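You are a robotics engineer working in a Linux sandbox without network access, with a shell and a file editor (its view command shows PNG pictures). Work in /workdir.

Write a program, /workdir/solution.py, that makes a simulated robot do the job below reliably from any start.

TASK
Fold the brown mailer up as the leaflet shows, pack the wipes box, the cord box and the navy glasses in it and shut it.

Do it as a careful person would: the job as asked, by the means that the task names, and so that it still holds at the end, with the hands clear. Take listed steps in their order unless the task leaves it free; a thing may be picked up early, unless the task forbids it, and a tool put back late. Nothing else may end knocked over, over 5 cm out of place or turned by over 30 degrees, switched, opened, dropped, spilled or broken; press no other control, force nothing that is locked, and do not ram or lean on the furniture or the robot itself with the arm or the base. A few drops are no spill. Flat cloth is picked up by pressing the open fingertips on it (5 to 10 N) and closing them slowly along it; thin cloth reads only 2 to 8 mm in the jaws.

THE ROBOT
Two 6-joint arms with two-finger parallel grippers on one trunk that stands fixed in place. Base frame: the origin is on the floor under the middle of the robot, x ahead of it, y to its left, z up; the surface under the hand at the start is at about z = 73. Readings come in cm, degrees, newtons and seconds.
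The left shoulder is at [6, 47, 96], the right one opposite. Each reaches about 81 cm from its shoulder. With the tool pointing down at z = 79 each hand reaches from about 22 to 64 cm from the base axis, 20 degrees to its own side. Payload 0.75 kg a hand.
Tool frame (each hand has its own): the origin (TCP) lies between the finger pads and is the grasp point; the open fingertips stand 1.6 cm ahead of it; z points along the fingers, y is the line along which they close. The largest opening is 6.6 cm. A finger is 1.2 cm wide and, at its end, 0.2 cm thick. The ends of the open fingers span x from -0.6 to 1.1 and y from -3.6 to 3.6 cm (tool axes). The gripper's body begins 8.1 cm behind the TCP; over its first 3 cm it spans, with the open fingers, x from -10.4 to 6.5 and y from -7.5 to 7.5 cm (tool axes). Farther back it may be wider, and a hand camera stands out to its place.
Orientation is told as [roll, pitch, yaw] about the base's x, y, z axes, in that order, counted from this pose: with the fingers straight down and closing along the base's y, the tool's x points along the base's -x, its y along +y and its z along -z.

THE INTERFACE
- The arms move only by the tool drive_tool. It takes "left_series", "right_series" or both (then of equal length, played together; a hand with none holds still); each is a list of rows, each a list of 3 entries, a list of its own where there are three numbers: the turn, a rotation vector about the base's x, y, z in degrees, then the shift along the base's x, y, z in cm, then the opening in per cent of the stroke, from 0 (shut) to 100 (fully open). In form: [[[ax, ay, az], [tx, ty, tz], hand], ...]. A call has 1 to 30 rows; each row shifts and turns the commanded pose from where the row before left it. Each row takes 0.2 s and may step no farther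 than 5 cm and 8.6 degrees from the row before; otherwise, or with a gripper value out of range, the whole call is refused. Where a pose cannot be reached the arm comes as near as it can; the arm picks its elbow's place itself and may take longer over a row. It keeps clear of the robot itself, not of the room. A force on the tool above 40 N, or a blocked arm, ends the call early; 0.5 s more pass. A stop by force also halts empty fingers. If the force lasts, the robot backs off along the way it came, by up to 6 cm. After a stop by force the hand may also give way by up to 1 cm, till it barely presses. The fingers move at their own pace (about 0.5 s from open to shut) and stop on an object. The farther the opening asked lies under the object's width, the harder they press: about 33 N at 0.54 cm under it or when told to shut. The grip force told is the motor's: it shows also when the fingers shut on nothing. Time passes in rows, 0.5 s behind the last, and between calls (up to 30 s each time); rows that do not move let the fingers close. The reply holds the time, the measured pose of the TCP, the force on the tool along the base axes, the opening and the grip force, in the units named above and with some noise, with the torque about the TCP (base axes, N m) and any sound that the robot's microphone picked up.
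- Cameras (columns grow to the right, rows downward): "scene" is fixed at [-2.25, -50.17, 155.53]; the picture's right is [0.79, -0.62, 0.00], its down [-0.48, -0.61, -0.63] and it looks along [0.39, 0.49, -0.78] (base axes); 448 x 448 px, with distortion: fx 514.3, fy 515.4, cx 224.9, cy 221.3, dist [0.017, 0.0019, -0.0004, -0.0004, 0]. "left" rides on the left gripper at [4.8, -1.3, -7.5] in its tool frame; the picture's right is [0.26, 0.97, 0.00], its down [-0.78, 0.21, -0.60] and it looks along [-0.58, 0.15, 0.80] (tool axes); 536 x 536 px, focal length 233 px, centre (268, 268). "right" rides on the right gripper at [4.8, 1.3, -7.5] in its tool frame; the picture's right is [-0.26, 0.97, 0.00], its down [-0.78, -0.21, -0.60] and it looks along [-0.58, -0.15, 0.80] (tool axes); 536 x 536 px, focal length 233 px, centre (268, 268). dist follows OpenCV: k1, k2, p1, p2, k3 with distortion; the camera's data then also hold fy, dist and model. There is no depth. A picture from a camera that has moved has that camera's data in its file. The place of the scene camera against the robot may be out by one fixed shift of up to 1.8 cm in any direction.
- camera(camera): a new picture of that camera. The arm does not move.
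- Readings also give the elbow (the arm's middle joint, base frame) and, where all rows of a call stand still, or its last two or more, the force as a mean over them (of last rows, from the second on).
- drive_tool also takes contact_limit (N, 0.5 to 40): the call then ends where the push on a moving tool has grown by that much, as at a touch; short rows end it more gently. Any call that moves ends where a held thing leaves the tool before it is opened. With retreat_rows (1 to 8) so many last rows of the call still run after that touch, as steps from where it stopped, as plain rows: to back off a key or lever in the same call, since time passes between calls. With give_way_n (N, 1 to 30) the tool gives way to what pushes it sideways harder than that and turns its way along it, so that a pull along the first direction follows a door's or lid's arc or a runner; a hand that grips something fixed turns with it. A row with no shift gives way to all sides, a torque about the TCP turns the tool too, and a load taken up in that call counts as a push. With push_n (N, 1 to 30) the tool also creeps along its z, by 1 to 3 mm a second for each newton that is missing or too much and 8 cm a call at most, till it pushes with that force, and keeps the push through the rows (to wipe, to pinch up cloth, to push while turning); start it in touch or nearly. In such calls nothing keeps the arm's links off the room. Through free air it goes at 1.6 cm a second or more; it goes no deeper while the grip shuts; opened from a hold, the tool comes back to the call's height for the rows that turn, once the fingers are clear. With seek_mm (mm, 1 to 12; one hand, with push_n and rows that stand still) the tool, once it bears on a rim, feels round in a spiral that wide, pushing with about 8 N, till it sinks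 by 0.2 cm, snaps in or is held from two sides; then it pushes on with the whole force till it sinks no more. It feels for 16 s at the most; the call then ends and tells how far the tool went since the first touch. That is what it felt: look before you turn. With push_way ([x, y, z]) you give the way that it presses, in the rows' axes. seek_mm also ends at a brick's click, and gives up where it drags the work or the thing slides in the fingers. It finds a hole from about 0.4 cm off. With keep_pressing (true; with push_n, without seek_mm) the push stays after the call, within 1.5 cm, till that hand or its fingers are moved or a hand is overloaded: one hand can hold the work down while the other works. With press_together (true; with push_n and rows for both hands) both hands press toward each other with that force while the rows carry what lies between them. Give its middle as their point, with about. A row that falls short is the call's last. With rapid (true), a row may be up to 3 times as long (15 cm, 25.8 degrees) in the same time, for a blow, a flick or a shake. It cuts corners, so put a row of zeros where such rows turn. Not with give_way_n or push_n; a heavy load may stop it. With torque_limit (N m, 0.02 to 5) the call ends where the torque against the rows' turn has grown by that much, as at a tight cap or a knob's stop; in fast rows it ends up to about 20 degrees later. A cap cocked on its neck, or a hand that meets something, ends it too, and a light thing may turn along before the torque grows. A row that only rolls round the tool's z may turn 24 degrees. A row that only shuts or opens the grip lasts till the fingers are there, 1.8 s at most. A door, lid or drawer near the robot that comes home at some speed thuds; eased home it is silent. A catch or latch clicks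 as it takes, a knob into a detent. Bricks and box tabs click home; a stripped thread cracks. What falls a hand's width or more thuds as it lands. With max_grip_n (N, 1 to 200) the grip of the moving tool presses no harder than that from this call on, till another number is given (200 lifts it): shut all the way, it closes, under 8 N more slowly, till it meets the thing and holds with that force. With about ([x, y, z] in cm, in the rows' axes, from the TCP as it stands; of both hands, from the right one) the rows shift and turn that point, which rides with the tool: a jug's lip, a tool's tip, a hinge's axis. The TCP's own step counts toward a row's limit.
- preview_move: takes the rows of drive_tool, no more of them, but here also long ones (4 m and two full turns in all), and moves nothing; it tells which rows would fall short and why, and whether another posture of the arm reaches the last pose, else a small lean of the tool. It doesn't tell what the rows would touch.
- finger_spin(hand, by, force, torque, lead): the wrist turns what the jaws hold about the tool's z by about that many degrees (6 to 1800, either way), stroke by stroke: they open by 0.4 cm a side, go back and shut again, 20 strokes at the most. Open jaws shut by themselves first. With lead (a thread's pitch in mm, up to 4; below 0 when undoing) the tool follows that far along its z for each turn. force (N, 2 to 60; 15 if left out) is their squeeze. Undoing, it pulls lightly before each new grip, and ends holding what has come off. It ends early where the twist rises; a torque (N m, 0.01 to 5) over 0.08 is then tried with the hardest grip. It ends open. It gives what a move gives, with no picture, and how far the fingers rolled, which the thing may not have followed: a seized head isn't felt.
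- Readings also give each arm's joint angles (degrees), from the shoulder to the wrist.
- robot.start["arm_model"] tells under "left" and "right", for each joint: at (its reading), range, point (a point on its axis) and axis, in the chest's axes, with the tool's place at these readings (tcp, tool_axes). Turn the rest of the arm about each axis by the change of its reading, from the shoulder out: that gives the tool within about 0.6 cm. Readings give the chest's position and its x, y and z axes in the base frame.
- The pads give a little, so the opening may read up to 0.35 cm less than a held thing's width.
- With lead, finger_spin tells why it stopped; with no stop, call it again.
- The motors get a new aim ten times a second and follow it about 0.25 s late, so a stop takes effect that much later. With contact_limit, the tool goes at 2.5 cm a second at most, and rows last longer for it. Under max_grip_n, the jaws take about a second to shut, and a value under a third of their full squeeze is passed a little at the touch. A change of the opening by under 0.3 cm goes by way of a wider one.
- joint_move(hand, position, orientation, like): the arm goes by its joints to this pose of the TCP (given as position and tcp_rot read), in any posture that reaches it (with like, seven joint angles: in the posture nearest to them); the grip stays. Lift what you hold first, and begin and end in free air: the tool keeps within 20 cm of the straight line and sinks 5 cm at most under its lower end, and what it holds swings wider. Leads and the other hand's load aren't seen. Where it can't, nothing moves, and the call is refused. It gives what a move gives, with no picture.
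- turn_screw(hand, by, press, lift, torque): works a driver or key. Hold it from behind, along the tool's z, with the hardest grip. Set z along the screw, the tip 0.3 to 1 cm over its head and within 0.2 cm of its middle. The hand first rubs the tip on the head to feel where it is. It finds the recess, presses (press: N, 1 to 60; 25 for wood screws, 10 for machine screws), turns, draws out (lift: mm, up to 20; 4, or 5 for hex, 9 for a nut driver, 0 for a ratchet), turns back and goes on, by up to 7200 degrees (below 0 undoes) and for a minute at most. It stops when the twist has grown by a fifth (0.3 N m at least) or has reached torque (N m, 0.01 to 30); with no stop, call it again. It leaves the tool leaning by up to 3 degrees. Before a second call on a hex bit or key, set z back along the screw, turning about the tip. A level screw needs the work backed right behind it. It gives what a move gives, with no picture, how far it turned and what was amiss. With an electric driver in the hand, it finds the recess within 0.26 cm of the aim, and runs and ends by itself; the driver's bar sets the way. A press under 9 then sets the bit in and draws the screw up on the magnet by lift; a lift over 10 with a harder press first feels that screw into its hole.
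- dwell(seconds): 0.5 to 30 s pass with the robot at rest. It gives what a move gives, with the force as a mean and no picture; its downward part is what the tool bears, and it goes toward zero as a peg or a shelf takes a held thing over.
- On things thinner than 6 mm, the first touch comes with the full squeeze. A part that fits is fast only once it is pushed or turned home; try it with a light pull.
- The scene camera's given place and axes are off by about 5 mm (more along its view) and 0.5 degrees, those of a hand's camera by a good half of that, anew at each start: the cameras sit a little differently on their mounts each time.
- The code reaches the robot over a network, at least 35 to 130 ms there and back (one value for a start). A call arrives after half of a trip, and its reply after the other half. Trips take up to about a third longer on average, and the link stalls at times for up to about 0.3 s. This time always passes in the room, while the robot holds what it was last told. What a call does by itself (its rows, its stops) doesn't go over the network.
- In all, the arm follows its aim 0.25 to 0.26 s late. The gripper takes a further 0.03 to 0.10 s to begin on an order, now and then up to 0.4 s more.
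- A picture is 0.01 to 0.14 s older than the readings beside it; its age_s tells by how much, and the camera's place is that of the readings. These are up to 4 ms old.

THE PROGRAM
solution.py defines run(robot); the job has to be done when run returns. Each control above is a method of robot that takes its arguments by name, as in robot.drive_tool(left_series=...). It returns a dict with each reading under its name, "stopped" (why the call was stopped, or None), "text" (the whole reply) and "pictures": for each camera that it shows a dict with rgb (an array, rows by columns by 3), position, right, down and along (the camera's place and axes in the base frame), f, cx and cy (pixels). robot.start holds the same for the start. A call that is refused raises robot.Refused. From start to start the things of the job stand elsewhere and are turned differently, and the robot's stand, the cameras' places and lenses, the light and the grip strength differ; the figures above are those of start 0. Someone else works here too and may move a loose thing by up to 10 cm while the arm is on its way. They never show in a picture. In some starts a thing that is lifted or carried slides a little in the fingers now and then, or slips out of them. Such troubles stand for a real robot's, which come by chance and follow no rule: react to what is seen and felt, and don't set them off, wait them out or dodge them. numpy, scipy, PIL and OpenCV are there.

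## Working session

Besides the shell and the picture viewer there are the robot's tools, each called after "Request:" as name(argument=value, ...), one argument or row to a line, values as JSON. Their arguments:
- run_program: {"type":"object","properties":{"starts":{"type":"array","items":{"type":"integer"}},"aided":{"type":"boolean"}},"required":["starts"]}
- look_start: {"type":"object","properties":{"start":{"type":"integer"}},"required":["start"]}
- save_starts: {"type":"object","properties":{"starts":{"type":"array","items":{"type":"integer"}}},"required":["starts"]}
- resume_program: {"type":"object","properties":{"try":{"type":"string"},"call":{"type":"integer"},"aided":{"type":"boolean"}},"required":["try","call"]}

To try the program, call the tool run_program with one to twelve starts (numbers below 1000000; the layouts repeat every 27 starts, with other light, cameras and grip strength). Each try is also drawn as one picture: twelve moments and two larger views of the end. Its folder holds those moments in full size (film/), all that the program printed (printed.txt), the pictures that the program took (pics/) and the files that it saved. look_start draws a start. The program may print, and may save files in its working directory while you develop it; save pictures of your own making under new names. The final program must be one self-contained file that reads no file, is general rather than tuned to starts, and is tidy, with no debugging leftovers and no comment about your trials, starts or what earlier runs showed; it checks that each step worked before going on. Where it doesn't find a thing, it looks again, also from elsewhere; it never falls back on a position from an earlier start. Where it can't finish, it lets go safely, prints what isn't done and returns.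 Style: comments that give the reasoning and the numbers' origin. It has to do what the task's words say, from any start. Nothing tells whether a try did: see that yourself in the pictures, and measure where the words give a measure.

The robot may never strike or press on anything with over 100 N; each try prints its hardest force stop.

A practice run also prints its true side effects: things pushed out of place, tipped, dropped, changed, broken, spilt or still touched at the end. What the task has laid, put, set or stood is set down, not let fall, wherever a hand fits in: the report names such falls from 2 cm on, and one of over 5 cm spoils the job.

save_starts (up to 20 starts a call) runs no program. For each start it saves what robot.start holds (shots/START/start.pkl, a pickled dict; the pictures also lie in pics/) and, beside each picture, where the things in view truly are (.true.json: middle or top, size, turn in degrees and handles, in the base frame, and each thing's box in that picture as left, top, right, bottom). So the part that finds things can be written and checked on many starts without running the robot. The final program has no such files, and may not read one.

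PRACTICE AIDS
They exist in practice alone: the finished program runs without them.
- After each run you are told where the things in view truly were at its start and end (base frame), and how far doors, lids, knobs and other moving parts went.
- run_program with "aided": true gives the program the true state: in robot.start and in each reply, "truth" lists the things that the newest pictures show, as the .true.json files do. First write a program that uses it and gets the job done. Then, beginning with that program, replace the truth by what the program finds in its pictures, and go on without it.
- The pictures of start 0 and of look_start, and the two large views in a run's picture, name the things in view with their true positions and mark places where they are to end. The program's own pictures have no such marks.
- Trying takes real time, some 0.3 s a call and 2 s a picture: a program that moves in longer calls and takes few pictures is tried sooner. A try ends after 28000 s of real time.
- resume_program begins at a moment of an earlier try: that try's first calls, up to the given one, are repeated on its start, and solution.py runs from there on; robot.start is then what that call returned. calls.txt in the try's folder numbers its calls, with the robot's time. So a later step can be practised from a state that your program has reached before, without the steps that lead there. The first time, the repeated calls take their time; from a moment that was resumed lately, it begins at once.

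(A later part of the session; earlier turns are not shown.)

```bash
cd /workdir; cat src/c_1view.py src/c_2track.py
```

```text
# ---------------------------------------------------------------- pictures
# Only the hands' cameras are used: an arm often hides the table from the scene camera.

Edges = namedtuple("Edges", "points pixels normals")


def mount(side):
    """The given place and axes (right, down, along) of a hand's camera in its tool frame."""
    return vec(4.82, -1.28 * side, -7.46), rot_z(-90 - 14.83 * side) @ rot_x(36.64) @ rot_z(180)


def sample(image, pixels):
    """The image at fractional pixels; zero outside it."""
    flat = pixels.reshape(-1, pixels.shape[-2], 2).astype(np.float32)
    return cv2.remap(image, flat, None, cv2.INTER_LINEAR).reshape(pixels.shape[:-1] + image.shape[2:])


def paint(image, pixels, value=1):
    """Fill the convex hull of the pixels."""
    corners = cv2.convexHull(np.round(np.clip(pixels, -4000, 4000) * 8).astype(np.int32))
    cv2.fillConvexPoly(image, corners, value, shift=3)


def disc(radius):
    return cv2.getStructuringElement(cv2.MORPH_ELLIPSE, (2 * radius + 1,) * 2)


def grown(mask, radius):
    return cv2.dilate(mask.astype(np.uint8), disc(radius)) > 0


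def lattice(xs, ys, z):
    return np.stack([*np.meshgrid(xs, ys, indexing="ij"), np.full((len(xs), len(ys)), z)], -1)


class View:
    """A picture from a hand's camera, and where that camera truly stood."""

    def __init__(self, arm, picture, other):
        self.arm, self.focal, self.middle = arm, picture["f"], vec(picture["cx"], picture["cy"]) - 0.5
        place, axes = mount(arm.side)
        tool = np.column_stack([picture[name] for name in ("right", "down", "along")]) @ axes.T
        self.joints = solve_joints(arm.side, picture["position"] - tool @ place, tool, arm.joints)
        self.settle(arm.miscount, arm.askew)
        self.rgb = cv2.GaussianBlur(picture["rgb"].astype(np.float32), (0, 0), 0.7)
        self.brown = self.rgb[..., 0] - self.rgb[..., 2]
        joints = chain(other.side, other.joints + other.miscount)[2]
        cube = np.array(list(itertools.product((-3.0, 3.0), repeat=3)))
        limbs = [np.vstack([a + cube, b + cube]) for a, b in (joints[1:3], joints[2:4])]
        hidden = np.zeros(self.brown.shape, np.uint8)
        for part in (*hand_parts(arm.side, arm.pose())[:2], *hand_parts(other.side, other.pose()), *limbs):
            self.paint(hidden, part)
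        hidden[[0, -1]] = hidden[:, [0, -1]] = 1
        self.clear = (~grown(hidden, 6)).astype(np.float32)

    def settle(self, miscount, askew):
        tcp, tool = chain(self.arm.side, self.joints + miscount)[:2]
        place, axes = mount(self.arm.side)
        self.place, self.axes = tcp + tool @ (place + askew[3:]), tool @ turn(askew[:3]) @ axes

    def project(self, points):
        seen = (points - self.place) @ self.axes
        return self.middle + self.focal * seen[..., :2] / np.maximum(seen[..., 2:], 0.01)

    def paint(self, image, corners, value=1):
        """Draw a convex body, without the part that lies behind the lens."""
        depth = (corners - self.place) @ self.axes[:, 2] - 1.0
        if depth.max() <= 0:
            return
        if depth.min() < 0:
            a, b = np.nonzero((depth[:, None] > 0) & (depth <= 0))
            cuts = corners[a] + (corners[b] - corners[a]) * (depth[a] / (depth[a] - depth[b]))[:, None]
            corners = np.vstack([corners[depth > 0], cuts])
        scale = len(image) / len(self.brown)
        paint(image, (self.project(corners) + 0.5) * scale - 0.5, value)

    def colours(self):
        """Logarithms of red, green and blue against those of the bare table."""
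        return np.log((self.rgb + 4) / (self.arm.grey + 4)).astype(np.float32)

    def card(self):
        """From 1 where the picture shows card to -1 where it does not; 0 where an arm hides it."""
        red, _, blue = np.moveaxis(self.colours(), -1, 0)
        # Card is 0.45 to 0.7 redder than the table on this scale, in light and in shade.
        return np.clip(np.minimum(red - blue - 0.25, 1.1 - red + blue) / 0.1, -1, 1) * self.clear

    def likeness(self, thing):
        """From 0 to 1, how much each pixel has the thing's colour and not that of the tray, the tin or the card."""
        red, green, blue = np.moveaxis(self.colours(), -1, 0)
        tests = {WIPES: (green - red - 0.15, green - blue),
                 CORD: (red - green - 0.33, 0.3 - abs(green - blue)),
                 GLASSES: (blue - green - 0.15, 0.35 - abs(green - red), -red - 0.2)}[thing]
        return np.clip(np.min(tests, 0) / 0.12, 0, 1) * self.clear

    def edges(self, points, along, outward, reach):
        """Near each point of an outline, the pixel where the brown ends, and how sharply it does."""
        pixels = self.project(points)
        tangents = self.project(points + 0.1 * along) - pixels
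        tangents /= np.linalg.norm(tangents, axis=1)[:, None] + 1e-9
        normals = tangents[:, ::-1] * (-1, 1)
        normals *= np.sign(((self.project(points + 0.1 * outward) - pixels) * normals).sum(1))[:, None]
        steps = np.arange(-reach - 1, reach + 1.01, 0.25)
        lines = pixels[:, None] + normals[:, None] * steps[:, None]
        profile = np.mean([sample(self.brown, lines + k * tangents[:, None]) for k in (-1.5, 0, 1.5)], 0)
        fall = profile[:, :-8] - profile[:, 8:]
        found = pixels + normals * steps[4:-4][fall.argmax(1)][:, None]
        return found, normals, fall.max(1) * sample(self.clear, found) * sample(self.clear, pixels)


def rim(spacing=0.6):
    """Points along the panels' outlines: the panel's number, the point and its outward normal, whether it lies on
    the crease that the panel hangs by, and whether the table lies beside it on the flat blank."""
    rows = []
    for number, panel in enumerate(PANELS.values()):
        for a, b in zip(panel.outline, np.roll(panel.outline, -1, 0)):
            count = int(np.linalg.norm(b - a) / spacing)
            rows += [(number, *(a + (b - a) * (k + 0.5) / count), 0, *unit(b - a)[::-1] * (1, -1), 0) for k in range(count)]
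    rows = np.array(rows)
    panels, points, normals = rows[:, 0].astype(int), rows[:, 1:4], rows[:, 4:]
    bare = np.min([beyond(name, points + normals * out) for name in PANELS for out in (0.3, 0.8)], 0) > 0.2
    joined = np.array([beyond(name, points + normals * 0.05) < 0 for name in PANELS])
    keep = joined.argmax(0) <= panels
    return (column[keep] for column in (panels, points, normals, joined.any(0), bare))


RIM_PANEL, RIM_POINT, RIM_NORMAL, RIM_CREASE, RIM_BARE = rim()


def spot_blank(view):
    """Where the flat blank fits best on the table as one picture shows it, and how much of it is seen."""
    cell, half = 0.8, 38
    xs, ys = np.arange(-15, 85, cell), np.arange(-60, 60, cell)
    seen = sample(view.card(), view.project(lattice(xs, ys, TABLE + CARD)))
    shape = np.zeros((2 * half + 1,) * 2, np.uint8)
    for panel in PANELS.values():
        paint(shape, panel.outline[:, ::-1] / cell + half)
    # Only a band on either side of the outline counts, for the floor is brown as well.
    stencil = (grown(shape == 0, 4) & (shape > 0)).astype(np.float32) - (grown(shape, 4) & (shape == 0))
    stencil += 0.3 * shape
    best = []
    for yaw in range(-90, 90, 3):
        turned = cv2.warpAffine(stencil, cv2.getRotationMatrix2D((half, half), yaw, 1), stencil.shape)
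        _, score, _, (column, row) = cv2.minMaxLoc(cv2.matchTemplate(seen, turned, cv2.TM_CCORR))
        best.append((score / abs(stencil).sum(), xs[row + half], ys[column + half], yaw))
    score, *place = max(best)
    return Mailer(*place), score


def trace_blank(view):
    """Match the flat blank's outline in a picture whose own place is in doubt."""
    mailer, score = spot_blank(view)
    if score < 0.15:
        return None
    flat, outward = RIM_POINT[RIM_BARE] + CARD * Z, RIM_NORMAL[RIM_BARE]

    def placed(error):
        axes = turn(error[:3])
        return axes @ mailer.axes, view.place + axes @ (mailer.centre - view.place) + error[3:]

    def misses(error):
        axes, origin = placed(error)
        return np.r_[((view.project(flat[good] @ axes.T + origin) - pixels[good]) * normals[good]).sum(1), 0.1 * error]

    error = np.zeros(6)
    for reach in (16, 12, 8, 5, 3, 3):
        axes, origin = placed(error)
        pixels, normals, fall = view.edges(flat @ axes.T + origin, np.cross(outward, Z) @ axes.T, outward @ axes.T, reach)
        good = fall > 6
        if good.sum() < 50:
            return None
        error = least_squares(misses, error, loss="cauchy", f_scale=reach / 5).x
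    if np.median(abs(misses(error))) > 0.6:
        return None
    return mailer, Edges(flat[good], pixels[good], normals[good])


def table_grey(views):
    """The colour of the bare table to one camera: the commonest that is about neutral."""
    points = lattice(np.arange(28, 66), np.arange(-36, 30), TABLE)
    rgb = np.vstack([sample(view.rgb * view.clear[..., None], view.project(points)).reshape(-1, 3) for view in views])
    rgb = rgb[rgb.min(1) > 50]
    warmth = np.log(rgb[:, 0] / rgb[:, 2])
    return np.median(rgb[abs(warmth - np.percentile(warmth, 20)) < 0.12], 0)


def calibrate(views):
    """Find the arms' miscounts, the cameras' seats and the flat blank's place from pictures of it."""
    def errors(unknown, arm):
        return np.split(unknown[3:].reshape(len(arms), -1)[arms.index(arm)], 2)

    def misses(unknown):
        mailer, found = Mailer(*unknown[:3]), []
        for view, (_, edges) in traces.items():
            view.settle(*errors(unknown, view.arm))
            found.append(((view.project(edges.points @ mailer.axes.T + mailer.centre) - edges.pixels) * edges.normals).sum(1))
        return found

    arms = list(dict.fromkeys(view.arm for view in views))
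    for arm in arms:
        arm.grey = table_grey([view for view in views if view.arm is arm])
    # How far each is to be expected off: six joints, the camera's turn and place.
    doubt = np.tile(np.r_[1, 1, 1, 3, 2, 2.5, [0.25] * 3, [0.2] * 3], len(arms))
    traces = {}
    # With a large miscount, the slanting views only match once the others have roughly told it.
    for _ in range(2):
        traces.update({view: trace for view in views if (trace := trace_blank(view))})
        if not traces:
            return None
        unknown = np.r_[np.median([(*mailer.centre[:2], mailer.yaw) for mailer, _ in traces.values()], 0), 0 * doubt]
        for scale in (5.0, 0.6):
            unknown = least_squares(lambda x: np.concatenate([*misses(x), np.tile(x[3:] / doubt * 0.2, 25)]),
                                    unknown, loss="cauchy", f_scale=scale).x
        for view in views:
            view.settle(*errors(unknown, view.arm))
    agreeing = [view.arm for view, miss in zip(traces, misses(unknown)) if np.median(abs(miss)) < 0.9]
    DEV(locals())
    if any(agreeing.count(arm) < 5 for arm in arms):
        return None
    for arm in arms:
        arm.miscount, arm.askew = errors(unknown, arm)
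        arm.resume()
    return Mailer(*unknown[:3])


# ---------------------------------------------------------------- following the mailer
# Its state is x, y, yaw and the angle of each panel. The model is drawn into the pictures, and the state
# is sought at which it covers the brown and its edges lie on those of the picture.

SLOT = {name: 3 + number for number, name in enumerate(PANELS)}
# Each panel's edges as lines, filled up to eight.
BORDERS = np.array([np.resize(np.c_[borders(name)[0], -borders(name)[1]], (8, 3)) for name in PANELS])
TURNS = np.arange(0, 180, 15)


def state_of(mailer):
    return vec(*mailer.centre[:2], mailer.yaw, *(mailer.angles[name] for name in PANELS))


def mailer_at(state):
    return Mailer(*state[:3], dict(zip(PANELS, state[3:])))


class Shape:
    """The mailer's corners and edges in one state."""

    def __init__(self, state):
        mailer = mailer_at(state)
        self.corners = mailer.corners()
        self.axes, self.origins = map(np.array, zip(*mailer.frames.values()))
        axes = self.axes[RIM_PANEL]
        self.points = np.einsum("nij,nj->ni", axes, RIM_POINT + CARD / 2 * Z) + self.origins[RIM_PANEL]
        self.outward, self.up = np.einsum("nij,nj->ni", axes, RIM_NORMAL), axes[:, :, 2]
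        self.along = np.cross(self.up, self.outward)
        self.marked = ~RIM_CREASE | (abs(state[3 + RIM_PANEL]) > 30)


class Sight:
    """What one picture tells about the mailer."""

    def __init__(self, view, mailer):
        self.view = view
        red, green, blue = np.moveaxis(view.colours(), -1, 0)
        self.tones = np.dstack([green, 2 * (red - blue)])
        # The floor and the leaflet's drawings are brown too, so brown counts for less off the table.
        rays = np.dstack([(np.indices(red.shape)[::-1].transpose(1, 2, 0) - view.middle) / view.focal, np.ones(red.shape)]) @ view.axes.T
        x, y, _ = np.moveaxis(view.place + rays * (view.place[2] - TABLE) / np.maximum(-rays[..., 2:], 0.01), -1, 0)
        card = np.minimum(view.card(), np.where((x > 25) & (x < 62) & (abs(y) < 38), 1.0, 0.3))
        things = np.uint8(sum(view.likeness(thing) for thing in THINGS) > 0.5)
        card *= 1 - cv2.morphologyEx(cv2.medianBlur(things, 3), cv2.MORPH_CLOSE, disc(12))
        self.card = cv2.resize(card.astype(np.float32), None, fx=0.5, fy=0.5, interpolation=cv2.INTER_AREA)
        self.pixel = 2 * (mailer.distance(view.place[None]) + 3) / view.focal
        # For each direction, from -1 to 1, whether an edge runs that way within a few pixels.
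        smooth = cv2.GaussianBlur(self.tones, (0, 0), 0.9)
        dx, dy = (cv2.Sobel(smooth, -1, *order) / 8 for order in ((1, 0), (0, 1)))
        xx, xy, yy = (cv2.GaussianBlur(product.sum(2), (0, 0), 1.5) for product in (dx * dx, dx * dy, dy * dy))
        across = [np.sqrt(abs(float(cos(a) ** 2) * xx + float(sin(2 * a)) * xy + float(sin(a) ** 2) * yy)) for a in TURNS]
        self.edges = np.array([
            cv2.GaussianBlur(cv2.dilate(np.clip((across[k] - 1.5 * across[k - 6]) / 0.012 - 1, -1, 1), disc(1)), (0, 0), 1.5)
            * view.clear for k in range(len(TURNS))])

    def outline(self, shape):
        """The numbers of the edge points that can be seen, their pixels, and their normals in the picture."""
        view = self.view
        pixels = view.project(shape.points)
        chosen = np.nonzero(shape.marked & (sample(view.clear, pixels) > 0.99))[0]
        eye = np.einsum("pi,pij->pj", view.place - shape.origins, shape.axes)[:, None]
        rays = (shape.points[chosen] - view.place) @ shape.axes
        share = (CARD / 2 - eye[..., 2]) / (rays[..., 2] + 1e-9)
        hits = eye + rays * share[..., None]
        hits[..., 2] = 1
        inside = (BORDERS @ hits.transpose(0, 2, 1)).max(1) < 0.1
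        chosen = chosen[~(inside & (share > 0) & (share < 0.995)).any(0)]
        tangents = view.project(shape.points[chosen] + 0.1 * shape.along[chosen]) - pixels[chosen]
        normals = tangents[:, ::-1] * (-1, 1) / (np.linalg.norm(tangents, axis=1, keepdims=True) + 1e-9)
        outward = view.project(shape.points[chosen] + 0.1 * shape.outward[chosen]) - pixels[chosen]
        return chosen, pixels[chosen], normals * np.sign((outward * normals).sum(1, keepdims=True))

    def cover(self, shape):
        mask = np.zeros(self.card.shape, np.uint8)
        for corners in shape.corners:
            self.view.paint(mask, corners)
        return mask

    def matches(self, shape):
        """For each edge point in view, from -1 to 1, whether the picture has an edge there."""
        _, pixels, normals = self.outline(shape)
        columns, rows = np.round(pixels).astype(int).T
        return self.edges[np.round(atan2(normals[:, 1], normals[:, 0]) / 15).astype(int) % len(TURNS), rows, columns]

    def overlap(self, shape):
        """The square centimetres of brown under the model, and of other colours."""
        under = self.card[self.cover(shape) > 0]
        return vec((under > 0).sum(), (under < 0).sum()) * self.pixel ** 2

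    def score(self, shape):
        """The area of brown under the model less that of other colours, plus the length of matching edge."""
        return (self.card * self.cover(shape)).sum() * self.pixel ** 2 + 0.5 * self.matches(shape).sum()

    def linearised(self, shape, nudged, offsets):
        """For each edge point in view: how strong an edge the picture has at some offsets across it (in cm), and how
        it moves that way with each value of the state and with a turn or shift of the camera."""
        view = self.view
        chosen, pixels, normals = self.outline(shape)
        rays = shape.points[chosen] - view.place
        across = np.cross(rays, shape.along[chosen])
        across /= np.linalg.norm(across, axis=1, keepdims=True)
        across *= np.sign((across * shape.outward[chosen]).sum(1, keepdims=True))
        # The outline lies beyond the middle of the card by as much of its thickness as shows.
        edge = shape.points[chosen] + across * abs((across * shape.up[chosen]).sum(1, keepdims=True)) * CARD / 2
        lines = edge[:, None] + across[:, None] * offsets[:, None]
        step = normals[:, None] * 1.2
        change = np.mean([sample(self.tones, spots + step) - sample(self.tones, spots - step) for spots in (
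            view.project(lines + along * shape.along[chosen][:, None]) for along in (-0.2, 0, 0.2))], 0) if len(chosen) else lines[..., :2]
        strength = np.clip(abs(change[..., 0]) - 0.04, 0, 0.25) + 2 * np.clip(-change[..., 1] - 0.08, 0, 0.6)
        if len(chosen):
            strength = strength * sample(view.clear, view.project(lines))
        moves = np.column_stack([((other.points - shape.points)[chosen] * across).sum(1) for other in nudged])
        return strength, moves, np.c_[np.cross(rays, across) * np.radians(0.25), across * 0.08]


def refine(sights, state, guess, doubt):
    """Draw the model's edges to the picture's, from 0.5 cm off at first and ever more closely."""
    offsets, size = np.arange(-1.2, 1.21, 0.04), len(state)
    for widths in ((0.4, 0.35, 0.3, 0.25), (0.25, 0.2, 0.17, 0.14, 0.12, 0.1, 0.1)):
        shape, nudged = Shape(state), [Shape(state + 0.01 * step) for step in np.diag(doubt)]
        strength, moves, cameras = zip(*(sight.linearised(shape, nudged, offsets) for sight in sights))
        strength, moves = np.vstack(strength), np.c_[100 * np.vstack(moves), block_diag(*cameras)]
        change = np.zeros(moves.shape[1])
        off = np.r_[(state - guess) / doubt, change[size:]]
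        for width in widths:
            pull = strength * np.exp(-0.5 * ((offsets - (moves @ change)[:, None]) / width) ** 2)
            total = pull.sum(1) + 1e-9
            # Neighbouring points err together, so each counts as if it were 0.3 cm in doubt.
            weighted = moves.T * (total / (total + 0.6) / (0.3 + width) ** 2)
            prior = 1 / (1 + (off + change) ** 2 / 4)
            change = np.linalg.solve(weighted @ moves + np.diag(prior), weighted @ (pull @ offsets / total) - prior * off)
        state = state + change[:size] * doubt
    return state


def track(views, expected, before):
    """The mailer as the pictures show it, or None. A step should have taken it from `before` to `expected`."""
    def score(state):
        shape = Shape(state)
        surprise = np.minimum(*(np.log1p(((state - centre) / doubt) ** 2) + extra for centre, extra in ((guess, 0), (old, 1))))
        sunk = max(0.0, TABLE - 0.2 - shape.points[:, 2].min())
        return sum(sight.score(shape) for sight in sights) - 2 * surprise.sum() - 30 * sunk

    def scan(state, ways):
        for way in ways:
            state = max((state + step for step in way), key=score)
        return state

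    def steps(sizes, shares):
        way = np.zeros(len(guess))
        way[list(shares)] = list(shares.values())
        return np.outer([0, *sizes, *np.negative(sizes)], way)

    def folds(name, sizes):
        """Turn a panel with all that hangs on it, and so that what hangs on it keeps its direction."""
        onward = [child for child, panel in PANELS.items() if panel.parent == name and (panel.out == PANELS[name].out).all()]
        return [steps(sizes, {SLOT[name]: 1}), *(steps(sizes, {SLOT[name]: 1, SLOT[child]: -1.3}) for child in onward)]

    def settle(state):
        state = refine(sights, scan(state, 2 * shifts + tipping + wide + shifts), guess, doubt)
        for _ in range(4):
            better = scan(state, shifts + others)
            if score(better) < score(state) + 3:
                break
            state = refine(sights, better, guess, doubt)
        return state

    def agreement(state):
        """The share of the model that is brown in the pictures, times the share of its edges that they show."""
        shape = Shape(state)
        brown, other = sum(sight.overlap(shape) for sight in sights)
        return brown / (brown + other + 1) * np.mean(np.concatenate([[0], *(sight.matches(shape) for sight in sights)]) > 0)

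    sights = [Sight(view, expected) for view in views]
    guess, old = state_of(expected), state_of(before)
    worked = [name for name in PANELS if abs(guess - old)[SLOT[name]] > 1]
    # Creases that are still flat hardly move, nor do those of a rolled side wall.
    locked = [(name, side) for side in SIDES for name in ("outer", "top", "inner", "front ear", "back ear")
              if before.angles["outer", side] > 84]
    doubt = vec(1, 1, 3, *(0.5 if name in locked else 8 if name in worked else 4 if abs(expected.angles[name]) > 4 else 1.5
                           for name in PANELS))
    shifts = [steps((0.3, 0.7, 1.2, 2, 3.5, 6, 10), {slot: doubt[slot]}) for slot in range(3)]
    shifts.append(steps((0.5, 1, 2, 4), {1: -0.5, 2: 3}))    # a turn about the middle of the whole blank
    # The lid's weight may tip the blank till its back wall lies flat, unless that wall is steep.
    tipping = [steps(range(3, 30, 3), {SLOT["base"]: 1})] * int(8 < expected.angles["back"] < 55)
    wide = [way for name in worked if name not in locked for way in folds(name, (4, 8, 13, 19, 26, 34, 43, 53, 65, 80))]
    others = [way for name in list(PANELS)[1:] for way in folds(name, (7, 15, 25, 38, 55))]
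    state = settle(max((scan(start, tipping) for start in (guess, old)), key=score))
    if agreement(state) < 0.7:
        # It may have been moved: try places all round.
        moved = (np.r_[guess[:3] + shift, guess[3:]]
                 for shift in itertools.product(range(-12, 13, 3), range(-12, 13, 3), range(-45, 46, 15)))
        state = max([state, *(settle(scan(start, 2 * shifts)) for start in sorted(moved, key=score)[-3:])], key=score)
    fit = agreement(state)
    DEV_TRACK(locals())
    return mailer_at(state).folded({"base": 0.0}) if fit > 0.5 else None
```

```bash
cd /workdir; cat src/c_3things.py; ./build /tmp/s.py; awk 'length>120{print FILENAME":"FNR": "$0}' src/[a-y]_*.py | wc -l
```

```text
# ---------------------------------------------------------------- finding the things

def corners_of(thing, place, margin=0.0):
    half = vec(*thing.size[:2]) / 2 + margin
    return np.array(list(itertools.product(*zip(-half, half), (0, thing.size[2])))) @ rot_z(place.yaw).T + place.foot


def stencil_of(thing, yaw, slant, cell, half):
    """The thing as it shows on a level plane through its top, from a camera at that slant."""
    def cells(points):
        return ((points[:, :2] - points[:, 2:] * slant) / cell + half)[:, ::-1]

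    shape = np.zeros((2 * half + 1,) * 2, np.uint8)
    if thing is GLASSES:
        # Half of the front, from the bridge round one rim and its hinge. It is arched and lies aslant.
        line = np.array([(0, 1.1), (0.9, 1.0), (1.5, 1.85), (2.6, 2.25), (4.2, 2.2), (5.7, 1.5), (6.7, 1.45), (5.9, 1.3),
                         (5.9, 0.2), (5.4, -1.3), (4.5, -2.05), (3.4, -2.25), (2.25, -1.85), (1.3, -0.75), (0.9, 1.0)])
        x, y = np.vstack([line[::-1] * (-1, 1), line]).T
        frame = cells(np.c_[x, y, -0.07 * x - 0.02 * x ** 2] @ rot_z(yaw).T)
        cv2.polylines(shape, [np.round(frame * 8).astype(np.int32)], False, 255, 1, cv2.LINE_AA, 3)
    else:
        paint(shape, cells(corners_of(thing, Place(-thing.size[2] * Z, yaw))))
    around = grown(shape, 5) & (shape == 0)
    return np.float32(shape / shape.sum() - around / around.sum())


def spot_thing(view, thing, floor=0.0):
    """Whether a thing is seen whole in a picture, and its place if at least a part of it shows."""
    cell, half, height = 0.2, 42, floor + thing.top
    xs, ys = np.arange(6, 84, cell), np.arange(-66, 54, cell)
    points = lattice(xs, ys, TABLE + height)
    slants = (view.place - points)[..., :2] / (view.place[2] - TABLE - height)
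    seen = sample(view.likeness(thing), view.project(points)) * (np.linalg.norm(slants, axis=2) < 1.5)
    if thing is not GLASSES:
        seen = cv2.morphologyEx(seen, cv2.MORPH_CLOSE, disc(5))     # fills in the white print
    _, _, blobs, middles = cv2.connectedComponentsWithStats(grown(seen > 0.5, 4).astype(np.uint8))
    best = 0.0, None
    for area, (column, row) in zip(blobs[1:, 4] * cell ** 2, middles[1:].astype(int)):
        top, left = row - half - 15, column - half - 15
        if not 30 < area < 250 or min(top, left) < 0 or row + half >= len(xs) or column + half >= len(ys):
            continue
        patch = seen[top:row + half + 16, left:column + half + 16]
        for yaw in range(0, 360 if thing is GLASSES else 180, 2):
            stencil = stencil_of(thing, yaw, slants[row, column], cell, half)
            _, score, _, (j, i) = cv2.minMaxLoc(cv2.matchTemplate(patch, stencil, cv2.TM_CCORR))
            if score > best[0]:
                best = score, Place(vec(xs[top + i + half], ys[left + j + half], TABLE + floor), yaw)
    score, place = best
    if score < 0.15:
        return False, None
    if thing is GLASSES:
        return score > 0.36, place
    return score > 0.75 and sample(view.clear, view.project(corners_of(thing, place))).mean() > 0.85, place


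def lies_inside(view, thing, mailer):
    """Whether a picture shows a thing within the tray's walls: a sixth of a box's top, or a part of the glasses' frame."""
    cell, height = 0.1, CARD + WIPES.size[2] + 2.0 * (thing is GLASSES)
    points = lattice(np.arange(-4.8, 4.8, cell), np.arange(-8.8, 8.8, cell), height) @ mailer.axes.T + mailer.centre
    return sample(view.likeness(thing), view.project(points)).sum() * cell ** 2 > (2.5 if thing is GLASSES else 6)


class Ground:
    """A map of the table top, half a centimetre to the cell."""
    CELL = 0.5
    XS, YS = np.arange(10, 80, CELL), np.arange(-60, 55, CELL)

    def __init__(self, views, mailer, places):
        points = lattice(self.XS, self.YS, TABLE)
        bare = shown = marked = 0
        for view in views:
            pixels, colours = view.project(points), view.colours()
            # Shadows are soft, while things as pale as the table still have sharp edges.
            sharp = cv2.morphologyEx(cv2.GaussianBlur(colours[..., 1], (0, 0), 1), cv2.MORPH_GRADIENT, np.ones((5, 5)))
            colours, clear = sample(colours, pixels), sample(view.clear, pixels) > 0.99
            steep = np.linalg.norm((points - view.place)[..., :2], axis=2) < view.place[2] - TABLE
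            marked = marked + (clear & steep) * (grown(clear & (sample(sharp, pixels) > 0.2), 2) - 0.55)
            grey = clear & (np.ptp(colours, axis=2) < 0.13)
            if grey.any():
                bare = bare + (grey & (abs(colours[..., 1] - np.median(colours[grey, 1]) + 0.2) < 0.45))
                shown = shown + clear
        bare = (bare >= 0.5 * shown) & (shown >= 2)
        own = self.cover(mailer.corners()) | self.cover([corners_of(*item, 2.0) for item in places.items()])
        # The table's top is convex, so it is the hull of the wide bare patches round the blank.
        self.table = np.zeros(bare.shape, np.uint8)
        _, patches = cv2.connectedComponents(grown(~grown(~bare, 4), 4).astype(np.uint8))
        beside = np.setdiff1d(patches[grown(own, 2) & (points[..., 0] > mailer.centre[0])], 0)
        paint(self.table, np.argwhere(np.isin(patches, beside) | self.cover(mailer.corners()[2:5]))[:, ::-1])
        self.table = self.table > 0
        marked = ~grown(~grown((marked > 0) & ~grown(own, 4) & ~grown(~self.table, 4), 3), 4)
        self.clutter = grown(~grown(~self.table | (bare & ~marked) | grown(own, 3), 2), 2)

    def cover(self, bodies):
        """The cells under convex bodies."""
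        mask = np.zeros((len(self.XS), len(self.YS)), np.uint8)
        for corners in bodies:
            paint(mask, (corners[:, 1::-1] - (self.YS[0], self.XS[0])) / self.CELL)
        return mask > 0

    def room_for(self, corners, taken):
        """The points, a centimetre apart, at which a body keeps off the taken cells."""
        stencil = np.zeros((41, 41), np.uint8)
        paint(stencil, corners[:, 1::-1] / self.CELL + 20)
        free = cv2.dilate(taken.astype(np.uint8), stencil, borderValue=1) == 0
        return lattice(self.XS, self.YS, TABLE)[::2, ::2][free[::2, ::2]]
once: ['run', 'filter', 'Exception']
unused linearised {'pixels'}
unused right_wall {'attempt'}
unused roll_side {'attempt'}
2120 lines; longer than 124: [701, 770, 783, 838, 870, 886, 1084, 1261, 1402, 1447, 1459, 1521, 1671, 1714, 1741, 1775, 1857, 1902, 2024, 2057]
46
```

```bash
cd /workdir; awk 'length>120{print substr(FILENAME,5,3)":"FNR": "$0}' src/[a-y]_*.py
```

```text
a_c:144:                         for back, width, thickness in ((0, 0.55, 0.2), (4, 1.7, 2.1), (6.6, 2.7, 2.85), (9.3, 2.8, 2.85))])
b_m:47: SLABS = {name: np.array([(*corner, z) for corner in panel.outline for z in (0, CARD)]) for name, panel in PANELS.items()}
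c_1:119:             rows += [(number, *(a + (b - a) * (k + 0.5) / count), 0, *unit(b - a)[::-1] * (1, -1), 0) for k in range(count)]
c_1:169:         pixels, normals, fall = view.edges(flat @ axes.T + origin, np.cross(outward, Z) @ axes.T, outward @ axes.T, reach)
c_1:197:             found.append(((view.project(edges.points @ mailer.axes.T + mailer.centre) - edges.pixels) * edges.normals).sum(1))
c_2:43:         rays = np.dstack([(np.indices(red.shape)[::-1].transpose(1, 2, 0) - view.middle) / view.focal, np.ones(red.shape)]) @ view.axes.T
c_2:54:         across = [np.sqrt(abs(float(cos(a) ** 2) * xx + float(sin(2 * a)) * xy + float(sin(a) ** 2) * yy)) for a in TURNS]
c_2:56:             cv2.GaussianBlur(cv2.dilate(np.clip((across[k] - 1.5 * across[k - 6]) / 0.012 - 1, -1, 1), disc(1)), (0, 0), 1.5)
c_2:111:             view.project(lines + along * shape.along[chosen][:, None]) for along in (-0.2, 0, 0.2))], 0) if len(chosen) else lines[..., :2]
c_2:134:             change = np.linalg.solve(weighted @ moves + np.diag(prior), weighted @ (pull @ offsets / total) - prior * off)
c_2:143:         surprise = np.minimum(*(np.log1p(((state - centre) / doubt) ** 2) + extra for centre, extra in ((guess, 0), (old, 1))))
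c_2:159:         onward = [child for child, panel in PANELS.items() if panel.parent == name and (panel.out == PANELS[name].out).all()]
c_2:175:         return brown / (brown + other + 1) * np.mean(np.concatenate([[0], *(sight.matches(shape) for sight in sights)]) > 0)
c_2:183:     doubt = vec(1, 1, 3, *(0.5 if name in locked else 8 if name in worked else 4 if abs(expected.angles[name]) > 4 else 1.5
c_3:18:         line = np.array([(0, 1.1), (0.9, 1.0), (1.5, 1.85), (2.6, 2.25), (4.2, 2.2), (5.7, 1.5), (6.7, 1.45), (5.9, 1.3),
c_3:59:     """Whether a picture shows a thing within the tray's walls: a sixth of a box's top, or a part of the glasses' frame."""
d_1:11:           (40, 24, 13, -120, 30, 0), (34, 24, 11, -90, 45, -135), (41, 13, 14, -120, 30, 180), (35, 25, 16, -65, 45, 140))
d_1:52:         holding = {side: arm.goal._replace(push=0.8 * arm.goal.push) for side, arm in self.arms.items() if side not in paths}
d_1:130:                 self.rig.move({side: Mailer(x, y, 0).pose(side, tip, aim(heading, dip, roll), STROKE) for side in SIDES},
d_1:203:             paths[side] = [poses[0], poses[0]._replace(push=load), *(pose._replace(push=pull + load) for pose in poses[1:])]
d_1:234:         raise Trouble(f"the step '{step.__name__.replace('_', ' ')}' failed {TRIES} times" + (f" ({upset})" if upset else ""))
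d_2:39:         rising = [at(edge, force * inward + 2.5 * Z, lift) for lift in (*np.arange(0.5, 4, 0.5), *np.linspace(5, angle, 6))]
d_2:55:         return shifted(pose, Z * max(0.0, TABLE + 1.15 - pose.tip[2]) + unit(pose.axes[:, 2] * (1, 1, 0)) * (depth - 2.0))
d_2:68:         self.go({side: [*(self.peg(side, a) for a in (72, 60, 45, 27)), self.peg(side, 27, depth=-2)]}, pace=2.0, free=True)
d_2:132:         self.work({side: [hook(*stage) for stage in below(start, ((65, 5), (80, 4), (95, 4), (115, 4), (135, 5)))]}, pace=0.8)
d_2:178:             self.work({-side: [behind_lid(lid, 2, 0.8), *(behind_lid(angle) for angle in (-15, -35, -52 - 3 * attempt))],
d_2:181:             self.go({-side: [behind_lid(-35), behind_lid(-12, 2, 0.8), behind_lid(-12, -3, 0.8)], side: press(143, 13)}, pace=1.5)
d_2:182:             self.mailer = self.mailer.folded({"back": 146, "lid": -19, ("back ear", LEFT): -20, ("back ear", RIGHT): -20})
d_2:193:         """Sweep an ear round with the shut fingertips, flat against its wall. Low down, the push leaves the wall standing."""
d_2:209:                           sweep(115, 3.4, 3), sweep(140, 3.2, 3), sweep(164, 3.2, 2.5 + attempt)]}, pace=0.6, rest=YIELD)
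d_2:259:         self.go({side: [under((42, 3, 18), radius=2.8), under((22, 0, 14), radius=2.5, lean=52), under((20, 0, 14), lean=54),
d_2:347:             self.until(lambda _: self.seated or abs(self.mailer.angles[wall] - UPRIGHT) < 2.6, self.right_wall, side, wall)
d_3:46:                 pose = watching(side, vec(np.clip(point[0] - 8, 24, farthest - 3), y + 5 * side, TABLE + 25), vec(*point[:2], TABLE))
d_3:90:                     + grip.side * place.foot[1] / 20 - max(ahead, 0) / 3 - (grown(tips, 2) & self.ground.clutter).sum() / 20)
d_3:120:         self.go({side: [shifted(self.arms[side].goal, Z), shifted(self.source, Z), shifted(self.source, height * Z)]}, pace=1.5)
d_3:130:         """The hand that slides a box from a start, and its pose with the box at a place. It leans as the reach demands."""
d_3:144:             return corners if self.best_grip(other, places[other], tray) else np.vstack([corners, corners - 8 * care * X])
d_3:155:             options += [(np.linalg.norm(foot - place.foot) + abs(spin) / 15, Place(foot, place.yaw + spin)) for foot in feet]
d_3:194:         swept = [np.vstack(panel) for panel in zip(*stages)] + [patch(NEAR, (0, FAR - NEAR + 5.5), (-SIDE_END, SIDE_END))]
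d_3:241:             self.until(lambda _: not (in_way(thing, area) or needs_fetching(thing)), self.move_aside, thing, area, tray(plan))
d_3:252:         pose = max((gripping(grip, Place(foot + 0.3 * Z, yaw + flip)) for flip in (0, 180)), key=self.arms[grip.side].slack)
d_3:266:         """Whether a thing leaves room for the next, and for the tuck flap that comes down aslant behind the front wall."""
d_3:287:         if self.arms[side].slack(start) < 2 or (abs((tips - self.mailer.centre) @ self.mailer.axes)[:, :2] > (4.0, 7.4)).any():
d_4:87:         return self.mailer.pose(side, point, rot_y(np.interp(lid, (68, 85), (0, 12))) @ aim(-90, 62), 6.0, -force * Z, (0, 3.0, 0))
d_4:116:             return self.mailer.pose(side, near, rot_y(-pitch) @ aim(-90, 62 + 0.35 * pitch), gap, push, (0, -gap / 2, 0))
d_4:121:         self.go({side: [ridge(tuck, lid), ridge(tuck + 15, 42, force=1.5), ridge(95, 46, force=3), ridge(112, 48, force=4)]},
```

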